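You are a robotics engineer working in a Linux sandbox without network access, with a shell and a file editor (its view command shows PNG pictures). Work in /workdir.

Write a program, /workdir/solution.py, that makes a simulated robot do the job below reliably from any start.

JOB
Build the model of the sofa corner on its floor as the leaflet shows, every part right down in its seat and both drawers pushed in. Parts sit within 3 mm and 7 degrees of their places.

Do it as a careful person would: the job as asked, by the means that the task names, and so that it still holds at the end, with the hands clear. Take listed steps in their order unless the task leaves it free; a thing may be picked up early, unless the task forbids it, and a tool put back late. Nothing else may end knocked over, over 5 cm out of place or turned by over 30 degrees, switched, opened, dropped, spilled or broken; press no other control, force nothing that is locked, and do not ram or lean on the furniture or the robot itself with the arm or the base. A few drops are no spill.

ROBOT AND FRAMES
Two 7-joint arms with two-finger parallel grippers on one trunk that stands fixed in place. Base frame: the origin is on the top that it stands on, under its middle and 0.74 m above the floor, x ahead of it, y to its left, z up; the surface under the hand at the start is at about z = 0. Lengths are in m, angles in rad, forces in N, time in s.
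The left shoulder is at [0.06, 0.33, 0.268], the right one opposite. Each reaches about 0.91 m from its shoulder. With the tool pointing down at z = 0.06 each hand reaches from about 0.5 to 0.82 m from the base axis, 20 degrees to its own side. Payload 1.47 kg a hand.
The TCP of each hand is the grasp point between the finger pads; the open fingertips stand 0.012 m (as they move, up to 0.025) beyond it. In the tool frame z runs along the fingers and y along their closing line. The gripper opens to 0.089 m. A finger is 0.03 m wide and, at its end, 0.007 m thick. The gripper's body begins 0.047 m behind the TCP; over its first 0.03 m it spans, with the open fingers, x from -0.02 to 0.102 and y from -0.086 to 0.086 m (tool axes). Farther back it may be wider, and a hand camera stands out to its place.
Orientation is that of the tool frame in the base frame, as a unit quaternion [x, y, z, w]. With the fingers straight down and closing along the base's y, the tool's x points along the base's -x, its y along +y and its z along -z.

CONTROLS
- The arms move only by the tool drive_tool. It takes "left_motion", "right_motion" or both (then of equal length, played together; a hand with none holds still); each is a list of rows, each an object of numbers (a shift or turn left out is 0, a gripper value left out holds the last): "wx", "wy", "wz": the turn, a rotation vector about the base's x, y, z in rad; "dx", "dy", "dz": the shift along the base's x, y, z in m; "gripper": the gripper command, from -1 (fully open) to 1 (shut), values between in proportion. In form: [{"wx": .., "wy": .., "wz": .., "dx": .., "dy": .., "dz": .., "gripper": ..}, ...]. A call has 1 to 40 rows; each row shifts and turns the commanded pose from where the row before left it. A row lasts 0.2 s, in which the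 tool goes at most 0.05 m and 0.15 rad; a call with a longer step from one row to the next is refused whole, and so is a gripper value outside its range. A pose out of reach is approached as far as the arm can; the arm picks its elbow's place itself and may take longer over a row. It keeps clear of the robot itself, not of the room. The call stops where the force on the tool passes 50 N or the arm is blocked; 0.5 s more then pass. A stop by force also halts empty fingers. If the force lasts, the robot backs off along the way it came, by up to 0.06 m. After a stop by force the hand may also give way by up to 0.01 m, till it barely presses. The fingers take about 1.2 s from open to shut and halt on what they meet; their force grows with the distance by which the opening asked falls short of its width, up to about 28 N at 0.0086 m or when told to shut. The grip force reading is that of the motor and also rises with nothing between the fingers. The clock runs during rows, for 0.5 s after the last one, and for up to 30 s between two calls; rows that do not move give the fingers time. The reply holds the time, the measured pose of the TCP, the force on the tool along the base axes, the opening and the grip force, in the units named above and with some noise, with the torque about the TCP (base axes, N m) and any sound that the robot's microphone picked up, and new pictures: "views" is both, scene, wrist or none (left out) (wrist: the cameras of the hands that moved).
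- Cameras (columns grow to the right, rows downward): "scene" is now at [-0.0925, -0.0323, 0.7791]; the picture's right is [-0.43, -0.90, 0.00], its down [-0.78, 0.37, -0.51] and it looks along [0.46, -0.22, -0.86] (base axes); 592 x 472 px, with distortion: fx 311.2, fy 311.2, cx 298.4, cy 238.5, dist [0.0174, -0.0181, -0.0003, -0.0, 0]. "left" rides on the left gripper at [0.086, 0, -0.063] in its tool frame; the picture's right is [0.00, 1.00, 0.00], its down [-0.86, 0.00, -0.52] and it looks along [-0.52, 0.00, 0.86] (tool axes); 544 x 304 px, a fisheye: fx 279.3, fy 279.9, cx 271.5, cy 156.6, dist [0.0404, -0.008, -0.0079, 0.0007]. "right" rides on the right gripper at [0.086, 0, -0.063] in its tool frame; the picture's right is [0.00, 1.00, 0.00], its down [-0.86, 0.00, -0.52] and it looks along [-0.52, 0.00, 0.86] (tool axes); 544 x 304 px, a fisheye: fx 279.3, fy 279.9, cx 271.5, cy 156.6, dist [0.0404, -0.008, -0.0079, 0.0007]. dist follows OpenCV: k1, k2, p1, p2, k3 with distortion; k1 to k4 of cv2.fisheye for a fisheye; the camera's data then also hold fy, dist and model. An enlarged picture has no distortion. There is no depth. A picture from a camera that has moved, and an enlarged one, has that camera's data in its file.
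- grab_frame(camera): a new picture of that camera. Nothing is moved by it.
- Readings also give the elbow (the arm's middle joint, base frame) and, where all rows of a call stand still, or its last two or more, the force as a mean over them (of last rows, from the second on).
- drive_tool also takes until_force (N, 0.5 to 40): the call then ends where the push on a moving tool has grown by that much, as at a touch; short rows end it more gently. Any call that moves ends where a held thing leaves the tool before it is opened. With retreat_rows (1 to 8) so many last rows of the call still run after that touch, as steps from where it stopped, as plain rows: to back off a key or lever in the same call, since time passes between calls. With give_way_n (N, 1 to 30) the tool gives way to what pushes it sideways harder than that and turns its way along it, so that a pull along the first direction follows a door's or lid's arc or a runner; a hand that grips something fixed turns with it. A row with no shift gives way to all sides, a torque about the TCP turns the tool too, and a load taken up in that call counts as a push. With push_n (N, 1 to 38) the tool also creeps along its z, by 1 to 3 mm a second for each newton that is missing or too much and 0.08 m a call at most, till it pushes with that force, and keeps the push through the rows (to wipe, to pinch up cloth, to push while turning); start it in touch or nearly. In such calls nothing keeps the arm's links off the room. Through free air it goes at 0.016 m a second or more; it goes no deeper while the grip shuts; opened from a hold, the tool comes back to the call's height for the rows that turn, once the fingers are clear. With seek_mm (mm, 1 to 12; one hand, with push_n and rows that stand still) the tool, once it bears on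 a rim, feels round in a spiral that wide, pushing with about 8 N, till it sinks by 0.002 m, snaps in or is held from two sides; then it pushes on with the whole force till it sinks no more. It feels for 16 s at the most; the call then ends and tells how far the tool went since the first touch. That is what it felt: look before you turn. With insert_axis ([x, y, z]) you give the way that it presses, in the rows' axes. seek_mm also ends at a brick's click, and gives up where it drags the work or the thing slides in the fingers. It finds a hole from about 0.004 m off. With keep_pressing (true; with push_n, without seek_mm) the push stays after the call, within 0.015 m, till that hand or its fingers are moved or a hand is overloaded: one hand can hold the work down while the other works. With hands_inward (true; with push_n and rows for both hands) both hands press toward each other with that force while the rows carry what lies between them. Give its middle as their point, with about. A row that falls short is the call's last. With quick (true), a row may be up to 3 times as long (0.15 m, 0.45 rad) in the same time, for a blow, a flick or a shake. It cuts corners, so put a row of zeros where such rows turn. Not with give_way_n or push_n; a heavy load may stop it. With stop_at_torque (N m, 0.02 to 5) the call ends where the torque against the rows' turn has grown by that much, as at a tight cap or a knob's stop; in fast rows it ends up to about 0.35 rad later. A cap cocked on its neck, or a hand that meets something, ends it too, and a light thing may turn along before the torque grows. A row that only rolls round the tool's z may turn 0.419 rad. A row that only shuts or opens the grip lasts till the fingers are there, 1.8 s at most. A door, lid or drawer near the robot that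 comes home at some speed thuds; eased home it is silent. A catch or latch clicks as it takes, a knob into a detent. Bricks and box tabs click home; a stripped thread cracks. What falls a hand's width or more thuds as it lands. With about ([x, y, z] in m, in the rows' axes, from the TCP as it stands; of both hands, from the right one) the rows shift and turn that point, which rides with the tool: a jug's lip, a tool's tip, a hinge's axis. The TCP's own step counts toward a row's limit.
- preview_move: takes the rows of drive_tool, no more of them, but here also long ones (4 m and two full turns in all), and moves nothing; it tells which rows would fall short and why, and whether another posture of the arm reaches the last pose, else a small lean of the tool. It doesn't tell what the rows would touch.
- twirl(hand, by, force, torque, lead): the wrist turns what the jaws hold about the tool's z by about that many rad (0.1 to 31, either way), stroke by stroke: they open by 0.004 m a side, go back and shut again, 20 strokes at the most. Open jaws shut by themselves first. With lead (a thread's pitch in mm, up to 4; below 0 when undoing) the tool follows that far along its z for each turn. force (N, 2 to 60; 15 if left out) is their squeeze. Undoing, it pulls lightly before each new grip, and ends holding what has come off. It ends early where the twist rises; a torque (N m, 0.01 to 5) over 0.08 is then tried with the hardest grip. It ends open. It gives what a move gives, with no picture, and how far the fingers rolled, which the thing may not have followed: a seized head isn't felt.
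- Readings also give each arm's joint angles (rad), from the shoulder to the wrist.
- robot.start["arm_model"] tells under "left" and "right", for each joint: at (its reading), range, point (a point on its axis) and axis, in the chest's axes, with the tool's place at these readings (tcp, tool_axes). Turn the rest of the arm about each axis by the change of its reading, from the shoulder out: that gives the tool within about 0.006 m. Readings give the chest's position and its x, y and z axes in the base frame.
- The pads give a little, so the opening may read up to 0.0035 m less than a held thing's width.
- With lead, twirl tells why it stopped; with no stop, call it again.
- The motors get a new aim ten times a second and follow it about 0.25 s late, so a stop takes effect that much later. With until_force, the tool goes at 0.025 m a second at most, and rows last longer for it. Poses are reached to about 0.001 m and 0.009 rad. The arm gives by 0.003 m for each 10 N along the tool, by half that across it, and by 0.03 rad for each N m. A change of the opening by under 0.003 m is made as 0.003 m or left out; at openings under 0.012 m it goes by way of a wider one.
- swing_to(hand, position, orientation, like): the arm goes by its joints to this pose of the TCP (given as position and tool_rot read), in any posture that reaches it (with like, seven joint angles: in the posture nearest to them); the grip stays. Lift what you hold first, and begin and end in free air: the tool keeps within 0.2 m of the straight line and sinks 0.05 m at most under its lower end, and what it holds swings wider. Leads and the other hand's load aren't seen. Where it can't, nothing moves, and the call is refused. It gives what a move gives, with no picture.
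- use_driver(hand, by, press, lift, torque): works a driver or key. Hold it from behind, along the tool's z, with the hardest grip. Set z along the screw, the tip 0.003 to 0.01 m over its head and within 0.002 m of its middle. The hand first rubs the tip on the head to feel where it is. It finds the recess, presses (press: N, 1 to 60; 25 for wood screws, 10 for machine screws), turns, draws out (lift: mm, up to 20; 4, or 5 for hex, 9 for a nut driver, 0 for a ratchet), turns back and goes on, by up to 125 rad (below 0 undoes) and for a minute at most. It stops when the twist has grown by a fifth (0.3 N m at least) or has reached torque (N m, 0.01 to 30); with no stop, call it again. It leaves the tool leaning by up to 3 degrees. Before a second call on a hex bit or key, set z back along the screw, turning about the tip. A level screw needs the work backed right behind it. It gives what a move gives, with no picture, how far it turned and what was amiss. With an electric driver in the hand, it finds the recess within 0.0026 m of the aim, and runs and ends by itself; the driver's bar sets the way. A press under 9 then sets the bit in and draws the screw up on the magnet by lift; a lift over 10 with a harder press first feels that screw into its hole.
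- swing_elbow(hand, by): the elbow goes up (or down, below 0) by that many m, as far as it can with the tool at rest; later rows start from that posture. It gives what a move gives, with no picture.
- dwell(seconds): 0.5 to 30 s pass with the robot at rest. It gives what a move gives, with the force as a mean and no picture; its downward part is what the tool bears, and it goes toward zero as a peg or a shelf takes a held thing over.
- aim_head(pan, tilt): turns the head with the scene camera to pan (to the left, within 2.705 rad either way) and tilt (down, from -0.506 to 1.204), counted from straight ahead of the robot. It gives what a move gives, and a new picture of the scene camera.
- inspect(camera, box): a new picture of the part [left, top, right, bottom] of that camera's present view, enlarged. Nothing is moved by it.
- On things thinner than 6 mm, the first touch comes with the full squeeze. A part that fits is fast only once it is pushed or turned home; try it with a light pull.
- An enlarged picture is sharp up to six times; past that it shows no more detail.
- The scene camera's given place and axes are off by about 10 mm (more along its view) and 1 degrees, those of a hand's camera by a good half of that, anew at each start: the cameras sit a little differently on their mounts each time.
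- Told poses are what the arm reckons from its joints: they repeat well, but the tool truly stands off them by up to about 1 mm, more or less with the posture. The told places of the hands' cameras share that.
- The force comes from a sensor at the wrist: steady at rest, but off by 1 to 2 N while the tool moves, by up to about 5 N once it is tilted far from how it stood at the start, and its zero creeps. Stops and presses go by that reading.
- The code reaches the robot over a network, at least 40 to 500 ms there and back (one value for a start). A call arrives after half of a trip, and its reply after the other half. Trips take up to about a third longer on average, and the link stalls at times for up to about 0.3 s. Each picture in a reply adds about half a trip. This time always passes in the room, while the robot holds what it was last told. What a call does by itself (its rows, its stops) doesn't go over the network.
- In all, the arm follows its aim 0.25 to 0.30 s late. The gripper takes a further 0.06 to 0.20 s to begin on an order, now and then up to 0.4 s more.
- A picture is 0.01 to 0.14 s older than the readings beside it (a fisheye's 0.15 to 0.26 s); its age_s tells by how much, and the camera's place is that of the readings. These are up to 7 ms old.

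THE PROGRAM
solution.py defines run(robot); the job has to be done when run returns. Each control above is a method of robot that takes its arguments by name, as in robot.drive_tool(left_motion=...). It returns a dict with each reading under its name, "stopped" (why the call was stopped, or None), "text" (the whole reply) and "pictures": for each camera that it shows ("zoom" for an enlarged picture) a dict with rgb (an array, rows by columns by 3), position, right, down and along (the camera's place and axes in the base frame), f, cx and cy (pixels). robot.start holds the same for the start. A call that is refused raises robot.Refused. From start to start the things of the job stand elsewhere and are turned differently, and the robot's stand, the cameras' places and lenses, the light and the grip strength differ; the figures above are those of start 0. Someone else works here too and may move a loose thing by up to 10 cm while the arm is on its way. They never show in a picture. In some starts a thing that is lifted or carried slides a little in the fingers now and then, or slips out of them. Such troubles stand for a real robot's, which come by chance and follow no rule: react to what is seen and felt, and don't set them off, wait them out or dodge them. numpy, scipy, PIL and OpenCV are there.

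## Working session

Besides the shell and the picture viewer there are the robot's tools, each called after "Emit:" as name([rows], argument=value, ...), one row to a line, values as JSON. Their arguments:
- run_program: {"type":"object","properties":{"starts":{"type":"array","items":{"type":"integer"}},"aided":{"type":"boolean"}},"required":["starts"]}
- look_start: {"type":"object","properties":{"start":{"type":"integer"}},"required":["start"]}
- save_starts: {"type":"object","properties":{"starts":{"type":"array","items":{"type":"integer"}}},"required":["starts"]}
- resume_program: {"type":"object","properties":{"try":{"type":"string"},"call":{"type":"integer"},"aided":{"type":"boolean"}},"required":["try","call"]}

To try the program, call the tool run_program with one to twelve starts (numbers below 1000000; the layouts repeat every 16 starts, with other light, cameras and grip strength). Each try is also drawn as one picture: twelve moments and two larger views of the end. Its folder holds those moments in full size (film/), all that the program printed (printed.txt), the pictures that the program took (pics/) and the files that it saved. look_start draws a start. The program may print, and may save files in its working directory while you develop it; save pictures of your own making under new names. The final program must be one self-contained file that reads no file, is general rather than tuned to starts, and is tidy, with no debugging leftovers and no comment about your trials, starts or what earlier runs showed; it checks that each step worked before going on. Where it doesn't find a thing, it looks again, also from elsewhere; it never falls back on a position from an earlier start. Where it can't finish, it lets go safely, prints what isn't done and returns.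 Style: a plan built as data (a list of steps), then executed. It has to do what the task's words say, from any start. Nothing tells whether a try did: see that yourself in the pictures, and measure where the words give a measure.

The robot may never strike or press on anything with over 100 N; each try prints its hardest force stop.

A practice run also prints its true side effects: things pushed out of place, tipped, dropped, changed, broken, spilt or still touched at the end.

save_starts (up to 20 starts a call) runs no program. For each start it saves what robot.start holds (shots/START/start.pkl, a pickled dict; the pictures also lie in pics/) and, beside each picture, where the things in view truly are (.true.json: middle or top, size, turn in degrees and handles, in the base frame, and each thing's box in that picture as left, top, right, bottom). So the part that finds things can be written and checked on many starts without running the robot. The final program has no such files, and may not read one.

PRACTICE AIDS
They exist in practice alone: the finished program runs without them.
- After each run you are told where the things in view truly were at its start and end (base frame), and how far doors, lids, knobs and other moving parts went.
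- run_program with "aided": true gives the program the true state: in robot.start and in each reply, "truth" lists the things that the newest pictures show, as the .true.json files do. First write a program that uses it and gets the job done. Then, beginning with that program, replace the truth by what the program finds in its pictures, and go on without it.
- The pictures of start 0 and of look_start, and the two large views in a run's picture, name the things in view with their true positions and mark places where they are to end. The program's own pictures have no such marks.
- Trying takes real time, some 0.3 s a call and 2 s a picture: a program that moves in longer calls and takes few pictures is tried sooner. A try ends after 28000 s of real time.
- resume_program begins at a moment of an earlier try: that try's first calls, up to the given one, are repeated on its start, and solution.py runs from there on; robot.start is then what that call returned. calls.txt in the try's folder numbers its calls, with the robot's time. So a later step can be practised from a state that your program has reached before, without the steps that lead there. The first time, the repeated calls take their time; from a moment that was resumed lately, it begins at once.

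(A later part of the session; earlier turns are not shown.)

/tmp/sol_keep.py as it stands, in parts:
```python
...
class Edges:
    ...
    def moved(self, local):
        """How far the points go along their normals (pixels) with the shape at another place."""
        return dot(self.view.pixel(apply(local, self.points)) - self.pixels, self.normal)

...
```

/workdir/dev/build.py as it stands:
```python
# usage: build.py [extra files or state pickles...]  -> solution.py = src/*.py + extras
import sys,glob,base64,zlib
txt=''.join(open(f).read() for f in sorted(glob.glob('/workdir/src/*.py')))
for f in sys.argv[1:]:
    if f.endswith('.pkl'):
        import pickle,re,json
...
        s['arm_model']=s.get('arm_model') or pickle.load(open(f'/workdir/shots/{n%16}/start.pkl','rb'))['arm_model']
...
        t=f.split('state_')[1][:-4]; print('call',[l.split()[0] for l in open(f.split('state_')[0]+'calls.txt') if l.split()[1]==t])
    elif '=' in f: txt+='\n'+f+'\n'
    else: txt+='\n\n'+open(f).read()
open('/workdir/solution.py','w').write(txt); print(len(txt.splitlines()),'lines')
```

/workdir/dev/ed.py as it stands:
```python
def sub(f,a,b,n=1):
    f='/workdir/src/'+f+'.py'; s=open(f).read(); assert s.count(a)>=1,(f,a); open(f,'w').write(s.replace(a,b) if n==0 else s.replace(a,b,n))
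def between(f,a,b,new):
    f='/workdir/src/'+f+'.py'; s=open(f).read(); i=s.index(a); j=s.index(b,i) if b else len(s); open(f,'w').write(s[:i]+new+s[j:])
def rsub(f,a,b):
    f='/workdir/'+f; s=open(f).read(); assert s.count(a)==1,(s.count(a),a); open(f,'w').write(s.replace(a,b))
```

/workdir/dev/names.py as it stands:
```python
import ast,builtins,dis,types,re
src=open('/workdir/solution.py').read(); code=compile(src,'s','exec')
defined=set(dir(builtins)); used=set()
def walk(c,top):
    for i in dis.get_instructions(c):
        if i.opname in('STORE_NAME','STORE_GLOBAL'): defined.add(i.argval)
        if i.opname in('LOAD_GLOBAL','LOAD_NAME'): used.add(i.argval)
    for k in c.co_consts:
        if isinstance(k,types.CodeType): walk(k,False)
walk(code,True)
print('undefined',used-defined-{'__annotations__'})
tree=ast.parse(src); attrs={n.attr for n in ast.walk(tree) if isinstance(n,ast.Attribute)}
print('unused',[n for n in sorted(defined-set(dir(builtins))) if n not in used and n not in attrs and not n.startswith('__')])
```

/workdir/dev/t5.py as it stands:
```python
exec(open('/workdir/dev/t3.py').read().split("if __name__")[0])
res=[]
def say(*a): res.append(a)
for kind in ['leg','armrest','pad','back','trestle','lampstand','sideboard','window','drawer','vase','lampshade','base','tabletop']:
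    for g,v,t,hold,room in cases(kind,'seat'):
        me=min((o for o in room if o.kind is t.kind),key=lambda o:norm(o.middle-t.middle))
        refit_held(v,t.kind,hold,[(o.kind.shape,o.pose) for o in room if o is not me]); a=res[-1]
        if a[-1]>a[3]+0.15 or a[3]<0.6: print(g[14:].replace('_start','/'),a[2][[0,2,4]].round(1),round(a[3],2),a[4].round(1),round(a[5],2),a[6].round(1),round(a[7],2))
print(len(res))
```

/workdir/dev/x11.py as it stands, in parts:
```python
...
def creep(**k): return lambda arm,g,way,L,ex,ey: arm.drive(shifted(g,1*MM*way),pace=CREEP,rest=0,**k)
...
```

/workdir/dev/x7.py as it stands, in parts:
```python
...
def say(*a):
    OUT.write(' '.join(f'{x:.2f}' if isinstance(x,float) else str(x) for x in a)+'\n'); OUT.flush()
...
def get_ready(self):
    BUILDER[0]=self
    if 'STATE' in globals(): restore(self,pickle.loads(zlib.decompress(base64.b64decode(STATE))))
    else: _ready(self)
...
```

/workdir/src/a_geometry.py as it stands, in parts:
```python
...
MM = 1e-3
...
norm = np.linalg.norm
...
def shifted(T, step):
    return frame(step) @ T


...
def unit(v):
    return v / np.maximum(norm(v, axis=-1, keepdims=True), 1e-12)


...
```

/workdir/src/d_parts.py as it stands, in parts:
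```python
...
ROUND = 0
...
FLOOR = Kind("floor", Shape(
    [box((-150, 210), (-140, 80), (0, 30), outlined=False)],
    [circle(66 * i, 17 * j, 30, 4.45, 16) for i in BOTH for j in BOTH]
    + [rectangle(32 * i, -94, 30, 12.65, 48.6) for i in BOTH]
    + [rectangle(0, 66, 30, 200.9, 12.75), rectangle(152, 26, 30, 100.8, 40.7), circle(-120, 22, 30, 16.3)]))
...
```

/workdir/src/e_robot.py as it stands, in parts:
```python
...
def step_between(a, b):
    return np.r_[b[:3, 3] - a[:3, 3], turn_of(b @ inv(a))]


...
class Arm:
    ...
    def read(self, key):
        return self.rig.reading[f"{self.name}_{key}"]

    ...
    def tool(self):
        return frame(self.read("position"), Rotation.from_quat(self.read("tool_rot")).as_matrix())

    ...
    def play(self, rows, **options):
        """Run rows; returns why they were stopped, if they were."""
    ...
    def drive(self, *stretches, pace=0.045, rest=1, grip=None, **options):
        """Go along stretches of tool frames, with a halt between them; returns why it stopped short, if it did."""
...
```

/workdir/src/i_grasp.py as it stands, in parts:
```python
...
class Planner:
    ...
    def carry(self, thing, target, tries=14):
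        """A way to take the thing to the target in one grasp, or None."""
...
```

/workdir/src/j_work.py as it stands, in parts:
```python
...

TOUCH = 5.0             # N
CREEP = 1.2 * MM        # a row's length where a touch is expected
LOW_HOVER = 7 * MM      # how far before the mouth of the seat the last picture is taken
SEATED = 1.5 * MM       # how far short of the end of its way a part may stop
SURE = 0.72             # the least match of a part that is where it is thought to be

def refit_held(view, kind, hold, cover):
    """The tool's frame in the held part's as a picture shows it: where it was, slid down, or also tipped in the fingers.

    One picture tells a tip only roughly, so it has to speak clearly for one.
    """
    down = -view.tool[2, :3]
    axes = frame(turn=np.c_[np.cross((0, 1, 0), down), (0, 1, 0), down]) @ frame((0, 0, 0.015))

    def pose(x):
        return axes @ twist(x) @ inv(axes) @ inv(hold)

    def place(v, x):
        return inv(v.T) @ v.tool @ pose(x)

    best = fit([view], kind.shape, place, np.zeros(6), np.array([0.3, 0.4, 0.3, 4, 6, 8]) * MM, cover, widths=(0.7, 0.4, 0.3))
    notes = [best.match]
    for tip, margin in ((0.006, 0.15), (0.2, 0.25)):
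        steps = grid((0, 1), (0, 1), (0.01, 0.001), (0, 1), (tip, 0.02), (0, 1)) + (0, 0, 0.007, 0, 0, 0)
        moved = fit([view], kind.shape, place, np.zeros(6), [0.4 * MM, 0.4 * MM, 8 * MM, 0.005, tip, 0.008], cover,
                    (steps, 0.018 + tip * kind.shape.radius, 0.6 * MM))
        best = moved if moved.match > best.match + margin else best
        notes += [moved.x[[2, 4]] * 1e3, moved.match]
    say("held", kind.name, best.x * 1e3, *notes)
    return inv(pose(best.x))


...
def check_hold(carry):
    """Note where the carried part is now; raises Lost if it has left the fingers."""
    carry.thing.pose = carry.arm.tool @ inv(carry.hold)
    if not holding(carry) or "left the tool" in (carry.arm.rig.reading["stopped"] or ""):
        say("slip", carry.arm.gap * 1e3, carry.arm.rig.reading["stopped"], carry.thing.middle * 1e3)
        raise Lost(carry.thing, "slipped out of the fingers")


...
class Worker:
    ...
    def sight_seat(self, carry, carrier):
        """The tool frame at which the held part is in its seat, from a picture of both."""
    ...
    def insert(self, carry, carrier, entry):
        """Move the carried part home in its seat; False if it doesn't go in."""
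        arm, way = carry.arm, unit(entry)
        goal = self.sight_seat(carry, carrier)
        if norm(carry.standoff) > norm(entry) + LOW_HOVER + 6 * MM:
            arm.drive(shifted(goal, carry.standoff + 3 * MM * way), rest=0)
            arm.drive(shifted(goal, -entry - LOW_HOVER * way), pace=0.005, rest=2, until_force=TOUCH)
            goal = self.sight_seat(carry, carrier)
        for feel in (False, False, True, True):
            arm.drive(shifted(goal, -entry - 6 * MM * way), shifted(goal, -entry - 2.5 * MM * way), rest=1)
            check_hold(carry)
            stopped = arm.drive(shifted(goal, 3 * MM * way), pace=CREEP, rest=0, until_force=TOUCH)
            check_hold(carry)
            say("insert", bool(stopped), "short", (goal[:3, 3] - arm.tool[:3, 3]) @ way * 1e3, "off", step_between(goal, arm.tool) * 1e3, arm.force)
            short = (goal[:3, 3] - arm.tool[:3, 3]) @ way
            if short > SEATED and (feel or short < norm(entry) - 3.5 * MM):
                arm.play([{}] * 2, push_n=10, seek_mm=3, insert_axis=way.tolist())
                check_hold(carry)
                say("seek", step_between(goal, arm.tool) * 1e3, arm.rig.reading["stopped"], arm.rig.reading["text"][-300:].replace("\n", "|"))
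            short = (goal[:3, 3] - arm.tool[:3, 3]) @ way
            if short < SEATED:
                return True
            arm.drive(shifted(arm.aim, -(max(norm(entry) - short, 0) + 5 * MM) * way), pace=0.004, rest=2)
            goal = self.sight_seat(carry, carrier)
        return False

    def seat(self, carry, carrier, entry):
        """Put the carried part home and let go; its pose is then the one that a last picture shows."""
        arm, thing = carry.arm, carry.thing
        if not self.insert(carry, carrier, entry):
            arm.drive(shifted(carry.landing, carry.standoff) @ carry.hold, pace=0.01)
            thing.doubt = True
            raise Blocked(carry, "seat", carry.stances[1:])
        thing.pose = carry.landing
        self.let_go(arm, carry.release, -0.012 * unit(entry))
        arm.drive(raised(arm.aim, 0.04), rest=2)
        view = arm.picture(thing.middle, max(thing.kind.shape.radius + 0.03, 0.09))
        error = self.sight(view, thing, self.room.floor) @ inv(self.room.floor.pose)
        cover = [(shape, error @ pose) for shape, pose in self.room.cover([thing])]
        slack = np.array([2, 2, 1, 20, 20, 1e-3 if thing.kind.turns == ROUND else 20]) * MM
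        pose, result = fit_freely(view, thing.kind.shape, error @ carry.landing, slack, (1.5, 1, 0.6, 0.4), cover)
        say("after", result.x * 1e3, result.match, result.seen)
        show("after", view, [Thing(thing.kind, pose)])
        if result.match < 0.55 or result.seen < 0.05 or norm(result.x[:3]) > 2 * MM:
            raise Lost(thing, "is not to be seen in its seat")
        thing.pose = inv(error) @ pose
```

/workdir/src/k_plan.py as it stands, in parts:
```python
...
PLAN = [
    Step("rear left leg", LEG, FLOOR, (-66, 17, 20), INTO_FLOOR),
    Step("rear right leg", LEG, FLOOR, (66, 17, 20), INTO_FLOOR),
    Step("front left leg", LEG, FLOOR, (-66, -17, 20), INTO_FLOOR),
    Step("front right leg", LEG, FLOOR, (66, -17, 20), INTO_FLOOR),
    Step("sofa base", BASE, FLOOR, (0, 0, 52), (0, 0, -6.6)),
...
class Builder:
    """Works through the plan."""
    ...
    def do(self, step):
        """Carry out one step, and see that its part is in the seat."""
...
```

View /workdir/pics/m.png

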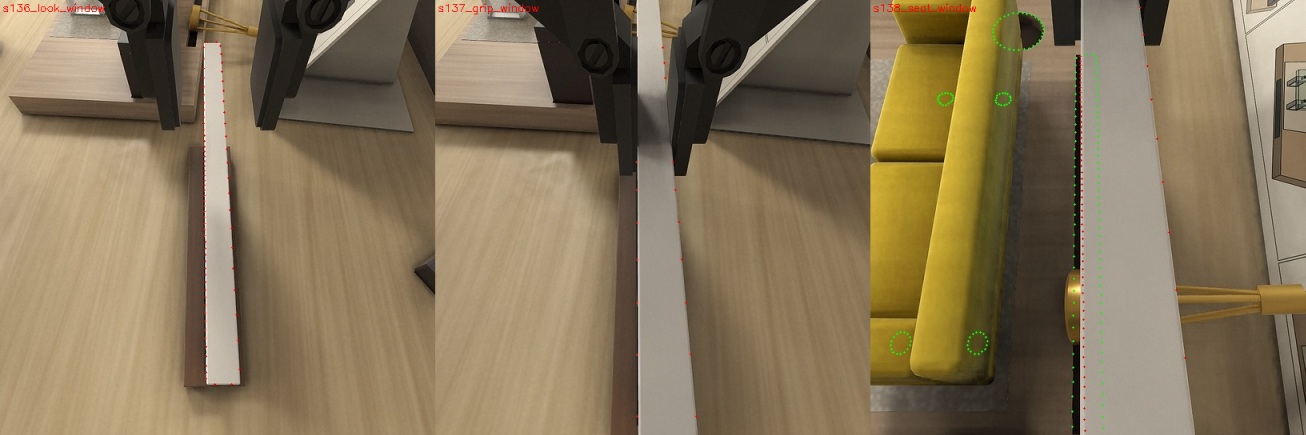

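```bash
cd /workdir && python - <<'EOF'
exec(open('/workdir/dev/ed.py').read())
sub('j_work','''    One picture tells a tip only roughly, so it has to speak clearly for one.''','''    One picture tells these only roughly, so a change has to be many times its standard error.''')
sub('j_work','for tip, margin in ((0.006, 0.15), (0.2, 0.25)):','for tip, freedom in ((0.006, 2), (0.2, 4)):')
sub('j_work','''        best = moved if moved.match > best.match + margin else best
        notes += [moved.x[[2, 4]] * 1e3, moved.match]''','''        if moved.match > best.match + 0.12 and abs(moved.x[freedom]) > 6 * moved.spread[freedom]:
            best = moved
        notes += [moved.x[[2, 4]] * 1e3, moved.match]''')
EOF
python dev/t5.py | cut -c1-120 | awk '{print}' | tail -19; cat > dev/x12.py <<'EOF'
OFFSETS=[(0,0),(0.7,0),(0,0.7),(-0.7,0),(0,-0.7),(1.4,0),(0,1.4),(-1.4,0),(0,-1.4),(2.1,0),(0,2.1),(-2.1,0),(0,-2.1),(3,0),(0,3)]
STRATEGIES=dict(u12=creep(until_force=12))
EOF
python dev/build.py dev/x7.py dev/x11.py dev/x12.py runs/030_start14/state_1911.5.pkl 'STEP="left trestle"'
```

```text
027/1/s014_grip_leg.pkl [ 0.1  0.1 -0.5] 0.8 [ 0.3 -0.4] 0.79 [  0.2 -30.3] 0.99
027/6/s012_grip_leg.pkl [-0.1 -0.1 -0.4] 0.78 [-0.8 -1.5] 0.99 [ -0.9 -16.9] 0.99
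029/12/s007_grip_leg.pkl [0.  0.  0.2] 0.51 [-2.  -1.6] 0.99 [ -2.1 -11.6] 0.99
029/13/s009_grip_leg.pkl [ 0.   0.1 -0.6] 0.8 [ 0.2 -0.4] 0.77 [  0. -31.] 0.97
030/14/s002_grip_leg.pkl [ 0.   0.1 -0.6] 0.8 [ 0.2 -0.5] 0.8 [  0.1 -33. ] 0.99
030/13/s073_grip_armrest.pkl [-0.1 -0.  -0.5] 0.8 [ 0.6 -0.5] 0.95 [  1.8 -81.5] 0.98
027/6/s026_grip_pad.pkl [-0.  -0.2 -1.1] 0.71 [-0.5  0.2] 0.72 [  0.  -26.7] 0.92
029/11/s033_grip_pad.pkl [-0.  -0.2 -1.6] 0.73 [-0.4 -1. ] 0.76 [ -0.2 -15.9] 0.93
029/12/s036_grip_pad.pkl [ 0.   0.  -0.8] 0.65 [1.  0.9] 0.8 [  1.9 -43.6] 0.89
029/12/s060_grip_pad.pkl [  0.1   1.2 -49.5] 0.65 [-0.2 -0.7] 0.65 [  1.2 -49.5] 0.91
029/12/s088_grip_pad.pkl [ 0.1  5.2 -4.1] 0.27 [ 5.2 -4.1] 0.88 [  5.3 -10.7] 0.88
029/12/s121_grip_pad.pkl [-0.   9.1  0.9] 0.26 [9.1 0.9] 0.85 [   6.  -116.1] 0.49
029/12/s128_grip_pad.pkl [ -0.1   2.2 -25.9] 0.29 [ 1.6 -2.7] 0.73 [  2.2 -25.9] 0.9
029/7/s028_grip_pad.pkl [-0.1 -0.2 -1. ] 0.74 [-0.3 -0.2] 0.77 [  0.7 -37.2] 0.9
029/11/s096_grip_sideboard.pkl [0.  3.  2.3] 0.38 [3.  2.3] 0.89 [3.1 2.9] 0.89
030/0/s137_grip_window.pkl [ -0.   -0.  132.4] 0.51 [-3.3  0.3] 0.68 [ -0.  132.4] 1.0
030/0/s144_grip_window.pkl [ 0.  -0.   0.2] 0.49 [ 2.  -0.1] 0.95 [ -2.3 -61.1] 0.99
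030/0/s158_grip_window.pkl [-0.   0.  -1.1] 0.84 [-0.8 -1.4] 0.86 [ -5.6 -47.3] 1.0
257
call ['1107']
2466 lines
```

Emit:
resume_program(try="030_start14", call=1107)

```text
start 14: the program ran to its end; ended at 2100 s after 84 calls; force stops 0; side effects: model trestle is still touched; picture: runs/032_start14/film.png
truly, at the start (base frame, m): model sofa leg middle [0.478, -0.164, 0.02], turned -134.0 degrees; model sofa leg middle [0.24, 0.171, 0.02], turned -30.0 degrees; model sofa leg middle [0.016, -0.125, 0.02], turned -117.0 degrees; model sofa leg middle [0.117, 0.175, 0.02], turned -114.0 degrees; model sofa base middle [0.319, 0.091, 0.012], turned 95.0 degrees; model seat pad middle [0.164, 0.239, 0.007], turned -59.0 degrees; model armrest middle [0.386, 0.189, 0.016], turned 178.0 degrees; model seat pad middle [0.108, 0.075, 0.007], turned 175.0 degrees; model armrest middle [0.481, -0.099, 0.016], turned -157.0 degrees; model sofa back middle [0.464, 0.111, 0.025], turned 5.0 degrees; model table trestle middle [0.151, -0.412, 0.025], turned -103.0 degrees; model table trestle middle [0.311, -0.543, 0.025], turned -91.0 degrees; model table top middle [0.121, -0.626, 0.005], turned -47.0 degrees; model lamp stand middle [0.38, -0.482, 0.056], turned -46.0 degrees; model lampshade middle [0.289, -0.783, 0.014], turned -41.0 degrees; model sideboard middle [0.335, -0.593, 0.039], turned -6.0 degrees
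truly, at the end (base frame, m): model sofa leg middle [0.495, -0.143, 0.006], turned -137.0 degrees; model sofa leg middle [0.357, -0.286, 0.04], turned -90.0 degrees; model sofa leg middle [0.296, -0.204, 0.036], turned 26.0 degrees; model sofa leg middle [0.357, -0.154, 0.04], turned -155.0 degrees; model sofa base middle [0.319, 0.091, 0.012], turned 95.0 degrees; model seat pad middle [0.164, 0.239, 0.007], turned -59.0 degrees; model armrest middle [0.386, 0.189, 0.016], turned 178.0 degrees; model seat pad middle [0.108, 0.075, 0.007], turned 175.0 degrees; model armrest middle [0.481, -0.099, 0.016], turned -157.0 degrees; model sofa back middle [0.464, 0.111, 0.025], turned 5.0 degrees; model table trestle middle [0.151, -0.412, 0.025], turned -103.0 degrees; model table trestle middle [0.249, -0.188, 0.06], turned -90.0 degrees; model sideboard middle [0.335, -0.593, 0.039], turned -6.0 degrees; model drawer middle [0.553, -0.512, 0.01], turned 14.0 degrees; model vase middle [0.23, -0.494, 0.019], turned -29.0 degrees; model window middle [0.464, -0.562, 0.076], turned -90.0 degrees
Not done: front left leg, sofa base, left seat pad, right seat pad, sofa back, left armrest, right armrest, left trestle, right trestle, table top, lamp stand, lampshade, sideboard, vase, left drawer, right drawer, window.
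```

```bash
cd /workdir && grep -E '^(TRIAL|LOST)' runs/032_start14/log.txt | cut -c7-; tail -3 runs/032_start14/log.txt | cut -c1-200; grep -n -E '^== front right leg' runs/030_start14/log.txt
```

```text
u12 (0, 0) pre 0.1,-0.5 short 0.1 at -0.1,-0.0 f -0.4,-0.3,2.8 3s slid [0.] foot -0.20 pitch -5
u12 (0.7, 0) pre 0.8,-0.3 short -0.1 at -0.1,-0.1 f -3.9,0.7,4.2 3s slid [0.] foot -0.20 pitch -9
u12 (0, 0.7) pre 0.1,0.6 short 8.8 at 0.1,0.5 f -0.2,-0.7,1.5 2s slid [0.] foot -0.20 pitch -10
u12 (-0.7, 0) pre -0.8,-0.5 short -0.1 at -0.8,-0.2 f -0.5,0.0,3.1 3s slid [0.1] foot -0.20 pitch -9
u12 (0, -0.7) pre -0.3,-1.4 short 0.2 at -0.1,-0.5 f -0.3,-0.1,2.5 3s slid [0.] foot -0.30 pitch -9
u12 (1.4, 0) pre 1.8,0.2 short 10.1 at 2.1,0.2 f 0.2,0.4,1.2 2s slid [0.1] foot -0.20 pitch -10
u12 (0, 1.4) pre -0.4,1.0 short 9.1 at -0.5,0.8 f -0.4,-1.3,1.6 2s slid [0.] foot -0.20 pitch -9
u12 (-1.4, 0) pre -1.0,0.6 short 0.2 at -1.0,0.6 f 2.1,-2.9,3.2 3s slid [-0.] foot -0.30 pitch -9
u12 (0, -1.4) pre -0.8,-1.1 short 0.2 at -0.4,-0.6 f -0.0,0.5,1.2 3s slid [-0.] foot -0.30 pitch -9
u12 (2.1, 0) pre 1.7,0.1 short 10.1 at 2.4,1.2 f -0.4,0.2,1.1 2s slid [0.1] foot -0.20 pitch -9
u12 (0, 2.1) pre -0.4,1.0 short 9.4 at 0.2,1.1 f 0.0,-1.6,1.3 2s slid [0.1] foot -0.20 pitch -9
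u12 (-2.1, 0) pre -2.7,0.0 short 8.9 at -1.4,0.1 f 1.4,0.7,1.2 2s slid [0.1] foot -0.20 pitch -8
u12 (0, -2.1) pre -0.8,-2.3 short 9.6 at -0.4,-1.4 f -0.1,0.6,1.0 2s slid [0.2] foot -0.30 pitch -9
u12 (3, 0) pre 2.3,-0.4 short 10.0 at 2.6,0.5 f -0.7,-0.2,1.5 2s slid [0.2] foot -0.30 pitch -9
u12 (0, 3) pre -0.2,2.2 short 9.6 at -0.0,2.8 f 0.1,0.1,0.9 2s slid [0.3] foot -0.40 pitch -9
TRIAL u12 (3, 0) pre 2.3,-0.4 short 10.0 at 2.6,0.5 f -0.7,-0.2,1.5 2s slid [0.2] foot -0.30 pitch -9
held trestle [-0.14 -0.05 -0.29 -1.14 -8.95 -0.67] 0.79 [-0.7   1.94] 0.68 [-0.64  3.32] 0.67
TRIAL u12 (0, 3) pre -0.2,2.2 short 9.6 at -0.0,2.8 f 0.1,0.1,0.9 2s slid [0.3] foot -0.40 pitch -9
190:== front right leg t 1652.50 1050
197:== front right leg t 1680.10 1063
199:== front right leg t 1716.10 1079
205:== front right leg t 1766.50 1118
227:== front right leg t 1834.60 1159
231:== front right leg t 1878.40 1177
```

```bash
cd /workdir && python - <<'EOF'
exec(open('/workdir/dev/ed.py').read())
sub('j_work','for tip, freedom in ((0.006, 2), (0.2, 4)):','for tip, freedom, times in ((0.006, 2, 4), (0.2, 4, 6)):')
sub('j_work','> 6 * moved.spread[freedom]','> times * moved.spread[freedom]')
sub('j_work','''TOUCH = 5.0             # N
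''','''TOUCH, FIRM = 5.0, 12.0     # N: the sofa and the lamp tip under more than a touch, the floor doesn't
''')
sub('j_work','''SURE = 0.72 ''','''ENTERED = 2.5 * MM      # from this depth on a part stands in its seat and sinks home by itself
PECKS = np.array([(0, 0), (0, 0), (1.3, 0), (-1.3, 0), (0, 1.1), (0, -1.1), (2.6, 0), (-2.6, 0)]) * MM
SURE = 0.72 ''')
between('j_work','        for feel in (False, False, True, True):','    def seat(','''        firm, sideways = carrier.kind is FLOOR, unit(np.cross(goal[:3, 1], way))
        for count, aside in enumerate(PECKS):
            aim = shifted(goal, aside @ [sideways, np.cross(way, sideways)])
            arm.drive(shifted(aim, -entry - 6 * MM * way), shifted(aim, -entry - 2.5 * MM * way), rest=1)
            check_hold(carry)
            stopped = arm.drive(shifted(aim, (1.5 if firm else 3) * MM * way), pace=CREEP, rest=0, until_force=FIRM if firm else TOUCH)
            check_hold(carry)
            short = (goal[:3, 3] - arm.tool[:3, 3]) @ way
            say("insert", bool(stopped), "short", short * 1e3, "off", step_between(goal, arm.tool) * 1e3, arm.force)
            if count and firm and carry.thing.kind.turns != ROUND and short > norm(entry) - ENTERED:
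                arm.play([{}] * 2, push_n=10, seek_mm=3, insert_axis=way.tolist())
                check_hold(carry)
                short = (goal[:3, 3] - arm.tool[:3, 3]) @ way
                say("seek", step_between(goal, arm.tool) * 1e3, arm.rig.reading["stopped"])
            if short < (norm(entry) - ENTERED if way[2] < -0.9 else SEATED):
                return True
            arm.drive(shifted(arm.aim, -(max(norm(entry) - short, 0) + 5 * MM) * way), pace=0.004, rest=2)
            goal = self.sight_seat(carry, carrier)
        return False

''')
sub('j_work','''        """Move the carried part home in its seat; False if it doesn't go in."""''','''        """Move the carried part home in its seat, trying a little to each side if need be; False if it doesn't go in.

        Round parts tip in the fingers when they are dragged, so only flat ones feel for the seat.
        """''')
open('dev/x13.py','w').write('''# do only the listed steps, then stop
def build(b):
    b.get_ready()
    for name in STEPS: b.do(next(s for s in PLAN if s.name==name))
Builder.build=build
''')
EOF
python dev/build.py dev/x7.py dev/x11.py runs/030_start14/state_1766.5.pkl 'STEP="front right leg"' 'STRATEGIES=dict(u12=creep(until_force=12))' 'OFFSETS=[(0,0),(1.2,0),(-1.2,0),(0,1.2),(0,-1.2),(2,0),(-2,0),(3,0),(-3,0),(0,2.5)]' && python dev/names.py
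```

```text
call ['1031']
2473 lines
undefined set()
unused ['run']
```

Emit:
resume_program(try="030_start14", call=1031)

```text
start 14: the program ran to its end; ended at 1819 s after 10 calls; force stops 0; side effects: none; picture: runs/033_start14/film.png
truly, at the start (base frame, m): model sofa leg middle [0.478, -0.164, 0.02], turned -134.0 degrees; model sofa leg middle [0.24, 0.171, 0.02], turned -30.0 degrees; model sofa leg middle [0.016, -0.125, 0.02], turned -117.0 degrees; model sofa leg middle [0.117, 0.175, 0.02], turned -114.0 degrees; model sofa base middle [0.319, 0.091, 0.012], turned 95.0 degrees; model seat pad middle [0.164, 0.239, 0.007], turned -59.0 degrees; model armrest middle [0.386, 0.189, 0.016], turned 178.0 degrees; model seat pad middle [0.108, 0.075, 0.007], turned 175.0 degrees; model armrest middle [0.481, -0.099, 0.016], turned -157.0 degrees; model sofa back middle [0.464, 0.111, 0.025], turned 5.0 degrees; model table trestle middle [0.151, -0.412, 0.025], turned -103.0 degrees; model table trestle middle [0.311, -0.543, 0.025], turned -91.0 degrees; model table top middle [0.121, -0.626, 0.005], turned -47.0 degrees; model lamp stand middle [0.38, -0.482, 0.056], turned -46.0 degrees; model lampshade middle [0.289, -0.783, 0.014], turned -41.0 degrees; model sideboard middle [0.335, -0.593, 0.039], turned -6.0 degrees
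truly, at the end (base frame, m): model sofa leg middle [0.487, -0.154, 0.006], turned -173.0 degrees; model sofa leg middle [0.357, -0.286, 0.04], turned -90.0 degrees; model sofa leg middle [0.294, -0.203, 0.036], turned 29.0 degrees; model sofa leg middle [0.357, -0.154, 0.04], turned -155.0 degrees; model sofa base middle [0.319, 0.091, 0.012], turned 95.0 degrees; model seat pad middle [0.164, 0.239, 0.007], turned -59.0 degrees; model armrest middle [0.386, 0.189, 0.016], turned 178.0 degrees; model seat pad middle [0.108, 0.075, 0.007], turned 175.0 degrees; model armrest middle [0.481, -0.099, 0.016], turned -157.0 degrees; model sofa back middle [0.464, 0.111, 0.025], turned 5.0 degrees; model table trestle middle [0.151, -0.412, 0.025], turned -103.0 degrees; model table trestle middle [0.311, -0.543, 0.025], turned -91.0 degrees; model table top middle [0.121, -0.626, 0.005], turned -47.0 degrees; model lamp stand middle [0.38, -0.482, 0.056], turned -46.0 degrees; model lampshade middle [0.289, -0.783, 0.014], turned -41.0 degrees; model sideboard middle [0.335, -0.593, 0.039], turned -6.0 degrees
Stopped: the leg is not where it was seen.
Not done: front left leg, front right leg, sofa base, left seat pad, right seat pad, sofa back, left armrest, right armrest, left trestle, right trestle, table top, lamp stand, lampshade, sideboard, vase, left drawer, right drawer, window.
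```

```bash
cd /workdir && awk '/== front left leg/{c++} c>=7' runs/030_start14/log.txt | grep -E '^(==|found|look|carry|detour|TROUBLE|grip|slip|shove)' | head -42 | cut -c1-130; echo; awk '/== lamp stand/{c++} c>=2' runs/027_start8/log.txt | grep -E '^(==|found|look|carry|detour|TROUBLE|grip|slip)' | head -32 | cut -c1-130
```

```text
== front left leg t 647.30 460
found leg [ 328.4  -132.57   36.23] [-0.    0.99  0.11] -104.39 ([0.62, 0.55, 0.58], 0.95)
== front left leg t 683.40 476
carry R from [ 328. -133.   36.] w13 t53/-30 m3/9 h[0, 9, 22] so30
look leg [-0.22 -0.14  0.  ] 0.02 0.93 1.00
look leg [-6.94  7.24  0.  ] -7.08 0.21 0.36
grip 12.50 13.00 [-0.11 -0.34 -0.14] 0.95 0.91 0.67
TROUBLE the leg is not to be seen in its seat
== front left leg t 748.20 518
== front left leg t 939.00 642
detour L from [ 325. -169.   36.] w13 t-23/60 m5/9 h[0, -4, 18] so14 to [430.   0.   0.] [0. 0. 1.]
look leg [9.38 4.2  0.  ] 4.96 0.25 1.00
TROUBLE the leg is not where it was seen
== front left leg t 981.60 673
found leg [ 308.   -161.15   36.23] [-0.    0.99  0.11] -66.01 ([0.63, 0.6, 0.5], 0.87)
found leg [102.25 -64.82  36.23] [-0.    0.99  0.11] 100.62 ([0.31], 0.62)
== front left leg t 1020.20 691
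carry R from [102. -65.  36.] w13 t38/-45 m9/9 h[0, -5, 28] so30
look leg [ 4.28 -3.82  0.  ] 0.21 0.09 1.00
TROUBLE the leg is not where it was seen
== front left leg t 1043.70 706
== front left leg t 1235.20 816
detour R from [ 308. -161.   36.] w13 t-7/-7 m9/9 h[0, -2, 33] so14 to [449.37   0.     4.01] [-0.    0.99  0.11]
look leg [ 1.16 -0.15  0.  ] 0.26 0.71 1.00
TROUBLE the leg is not where it was seen
== front left leg t 1271.20 838
found leg [ 308.8  -160.99   36.23] [-0.    0.99  0.11] -65.32 ([0.62, 0.67, 0.53], 0.81)
found leg [ 96.42 -69.96  36.23] [-0.    0.99  0.11] 101.16 ([0.34], 0.68)
== front left leg t 1309.00 851
carry L from [ 96. -70.  36.] w13 t53/-30 m9/9 h[0, -2, 23] so30
look leg [  8.25 -10.93   0.  ] -7.36 0.09 0.79
TROUBLE the leg is not where it was seen
== front left leg t 1331.60 863
== front left leg t 1521.90 974
detour L from [ 309. -161.   36.] w13 t-23/60 m9/9 h[0, -4, 18] so14 to [520. 240.   0.] [0. 0. 1.]
look leg [-0.88 -0.06  0.  ] -0.07 0.88 1.00
grip 14.00 13.00 [-0.02  0.43  0.01] -0.45 0.84 0.89
slip 0.00 stopped in row 3 (left hand): the held thing left the tool; the commanded pose is now the measured one [ 309.68 -158.57 
TROUBLE the leg slipped out of the fingers
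== front left leg t 1572.20 1003
found leg [ 307.7  -161.07   36.23] [-0.    0.99  0.11] -66.08 ([0.71, 0.62, 0.7], 0.98)
found leg [325.76 -12.88   6.23] [-0.    0.99  0.11] 106.84 ([0.33, 0.41, 0.32], 0.92)

== lamp stand t 1000.00 838
found lamp stand [ 314.83 -490.72   10.85] [-0.    0.99 -0.11] 161.96 ([0.57, 0.4, 0.38], 0.87)
== lamp stand t 1048.40 859
detour R from [ 315. -491.   11.] w12 t7/7 m9/9 h[0, -2, 87] so18 to [545.64  30.    17.2 ] [-0.    0.99 -0.11]
look lamp stand [-0.25  0.39  0.  ] 0.11 0.72 1.00
TROUBLE the lamp stand is not where it was seen
== lamp stand t 1066.00 870
found lamp stand [ 314.84 -490.37   10.85] [-0.    0.99 -0.11] 161.98 ([0.48, 0.42, 0.49], 0.89)
== lamp stand t 1119.20 891
detour R from [ 315. -490.   11.] w12 t7/7 m9/9 h[0, -2, 87] so18 to [545.64  30.    17.2 ] [-0.    0.99 -0.11]
look lamp stand [-0.39  0.12  0.  ] 0.07 0.69 1.00
TROUBLE the lamp stand is not where it was seen
== lamp stand t 1136.80 901
found lamp stand [ 314.78 -490.57   10.85] [-0.    0.99 -0.11] 161.99 ([0.52, 0.41, 0.49], 0.89)
== lamp stand t 1178.30 920
detour R from [ 315. -491.   11.] w12 t7/7 m9/9 h[0, -2, 87] so18 to [545.64  30.    17.2 ] [-0.    0.99 -0.11]
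look lamp stand [-0.2   0.15  0.  ] 0.08 0.69 1.00
TROUBLE the lamp stand is not where it was seen
== lamp stand t 1195.70 928
found lamp stand [ 314.8  -490.55   10.85] [-0.    0.99 -0.11] 161.92 ([0.52, 0.43, 0.48], 0.89)
== lamp stand t 1236.90 947
detour R from [ 315. -491.   11.] w12 t7/7 m9/9 h[0, -2, 87] so18 to [545.64  30.    17.2 ] [-0.    0.99 -0.11]
look lamp stand [-0.07  0.18  0.  ] 0.12 0.71 1.00
TROUBLE the lamp stand is not where it was seen
== lamp stand t 1255.40 958
found lamp stand [ 314.89 -490.39   10.85] [-0.    0.99 -0.11] 162.03 ([0.51, 0.42, 0.47], 0.9)
== lamp stand t 1296.30 976
detour R from [ 315. -490.   11.] w12 t7/7 m9/9 h[0, -2, 87] so18 to [545.64  30.    17.2 ] [-0.    0.99 -0.11]
look lamp stand [-0.08 -0.17  0.  ] 0.33 0.69 1.00
TROUBLE the lamp stand is not where it was seen
== lamp stand t 1314.20 984
found lamp stand [ 314.89 -490.46   10.85] [-0.    0.99 -0.11] 161.92 ([0.48, 0.47, 0.49], 0.88)
```

```bash
cd /workdir; wc -l src/*.py; cat dev/build.py; cat dev/x7.py
```

```text
   180 src/a_geometry.py
   177 src/b_space.py
   181 src/c_view.py
   143 src/d_parts.py
   203 src/e_robot.py
    80 src/f_sight.py
   208 src/fa_spot.py
   177 src/g_moves.py
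   210 src/h_survey.py
   346 src/i_grasp.py
   264 src/j_work.py
   191 src/k_plan.py
  2360 total
# usage: build.py [extra files or state pickles...]  -> solution.py = src/*.py + extras
import sys,glob,base64,zlib
txt=''.join(open(f).read() for f in sorted(glob.glob('/workdir/src/*.py')))
for f in sys.argv[1:]:
    if f.endswith('.pkl'):
        import pickle,re,json
        n=int(re.search(r'start(\d+)',f).group(1)); s=pickle.load(open(f,'rb'))
        s['arm_model']=s.get('arm_model') or pickle.load(open(f'/workdir/shots/{n%16}/start.pkl','rb'))['arm_model']
        txt+='\n\nSTATE='+repr(base64.b64encode(zlib.compress(pickle.dumps(s))))+'\n'
        t=f.split('state_')[1][:-4]; print('call',[l.split()[0] for l in open(f.split('state_')[0]+'calls.txt') if l.split()[1]==t])
    elif '=' in f: txt+='\n'+f+'\n'
    else: txt+='\n\n'+open(f).read()
open('/workdir/solution.py','w').write(txt); print(len(txt.splitlines()),'lines')
import pickle,time,base64,zlib
LOG=[]
np.set_printoptions(precision=2,suppress=True,linewidth=170)
OUT=open('log.txt','w')
def say(*a):
    OUT.write(' '.join(f'{x:.2f}' if isinstance(x,float) else str(x) for x in a)+'\n'); OUT.flush()
SHOTS=[0]; TRUTH=[None]; BUILDER=[None]
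def show(tag,view,things):
    im=view.rgb[...,::-1].copy()
    for t in things:
        e=Edges(view,t.kind.shape,inv(view.T)@t.pose,0.001)
        for p,k in zip(e.pixels,e.kind): cv2.circle(im,tuple(map(int,np.round(p))),1,[(0,0,255),(255,0,0),(0,255,0)][k],-1)
    SHOTS[0]+=1; name=f's{SHOTS[0]:03d}_{tag}_{things[0].kind.name.replace(" ","") if things else ""}'
    cv2.imwrite(name+'.jpg',im[::-1,::-1])
    pickle.dump(dict(view=dict({n:x for n,x in view.__dict__.items() if n not in('cover','_smooth')},cover=[([s.corners for s in sh.solids],P) for sh,P in view.cover]),
        things=[(t.kind.name,t.pose) for t in things],room=[(t.kind.name,t.pose) for t in ROOM[0].things],state=state_of(BUILDER[0])),open(name+'.pkl','wb'))
ROOM=[None]
T0=time.time()
def clock(): return round(time.time()-T0)
def describe(c):
    def tilt(T): return np.copysign(np.arccos(np.clip(-T[2,2],-1,1)),T[2,0])/DEG
    return f'{c.arm.name[0].upper()} from {(c.thing.middle*1e3).round()} w{c.width*1e3:.0f} t{tilt(c.grasp):.0f}/{tilt(c.landing@c.hold):.0f} m{(c.opening-c.width)*500:.0f}/{(c.release-c.width)*500:.0f} h{(apply(c.hold,(0,0,fingertip(c.width)))*1e3).round().astype(int).tolist()} so{norm(c.standoff)*1e3:.0f}'
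def finish(b):
    fl=b.room.floor
    b.rig.turn_head(float(np.arctan2(fl.middle[1],0.45)),HEAD_TILT); v=b.rig.picture(fl.middle+0.03*UP,4)
    cv2.imwrite('final.jpg',v.rgb[...,::-1])
    pickle.dump([(t.kind.name,t.pose,t.seated) for t in b.room.things],open('room.pkl','wb'))
    say('floor pose',fl.pose[:3,3]*1e3,yaw_of(fl.pose)/DEG); print(clock(),'s')
def state_of(b):
    R=b.room
    return dict(things=[(t.kind.name,t.pose,t.seated,t.doubt,t.fallen) for t in R.things],fixtures=R.fixtures,bounds=R.bounds,wall=R.wall,sides=R.sides,
        done={n:R.things.index(t) for n,t in b.done.items() if t in R.things},lost=[R.things.index(t) for t in b.lost if t in R.things],
        arms=[(a.fix,a.table_tint,a.offsets[:40],a.mount,a.parked) for a in b.rig.arms],head=(b.rig.head_fix,b.rig.table_tint),time=b.rig.reading['time_s'],truth=TRUTH[0],arm_model=b.rig.robot.start['arm_model'])
def restore(b,s):
    kinds={k.name:k for k in list(globals().values()) if isinstance(k,Kind)}; R=b.room
    R.things[:]=[Thing(kinds[k],*more) for k,*more in s['things']]
    R.fixtures,R.bounds,R.wall,R.sides=s['fixtures'],s['bounds'],s['wall'],s['sides']
    b.done={n:R.things[i] for n,i in s['done'].items()}; b.lost=[R.things[i] for i in s['lost']]
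    for a,x in zip(b.rig.arms,s['arms']): a.fix,a.table_tint,a.offsets,a.mount,a.parked=x
    b.rig.head_fix,b.rig.table_tint=s['head']
def mark(b,step):
    BUILDER[0]=b; t=b.rig.reading['time_s']
    say('==',step.name,'t',t,clock())
    if b.worker.carry is None: pickle.dump(state_of(b),open(f'state_{t:.1f}.pkl','wb'))
_call=Rig.call
def call(self,control,**a):
    r=_call(self,control,**a)
    if r.get('truth'): TRUTH[0]=r['truth']
    return r
Rig.call=call
_ready=Builder.get_ready
def get_ready(self):
    BUILDER[0]=self
    if 'STATE' in globals(): restore(self,pickle.loads(zlib.decompress(base64.b64decode(STATE))))
    else: _ready(self)
Builder.get_ready=get_ready
class Proxy:
    def __init__(s,robot):
        s.r=robot; s.start=dict(robot.start); s.start['arm_model']=pickle.loads(zlib.decompress(base64.b64decode(STATE)))['arm_model']
        s.start['pictures']={c:robot.grab_frame(camera=c)['pictures'][c] for c in ('scene','left','right')}
        s.start.update({k:v for k,v in robot.dwell(seconds=0.5).items() if k!='pictures'})
    def __getattr__(s,n): return getattr(s.r,n)
_init=Builder.__init__
Builder.__init__=lambda self,robot:_init(self,Proxy(robot) if 'STATE' in globals() else robot)
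```

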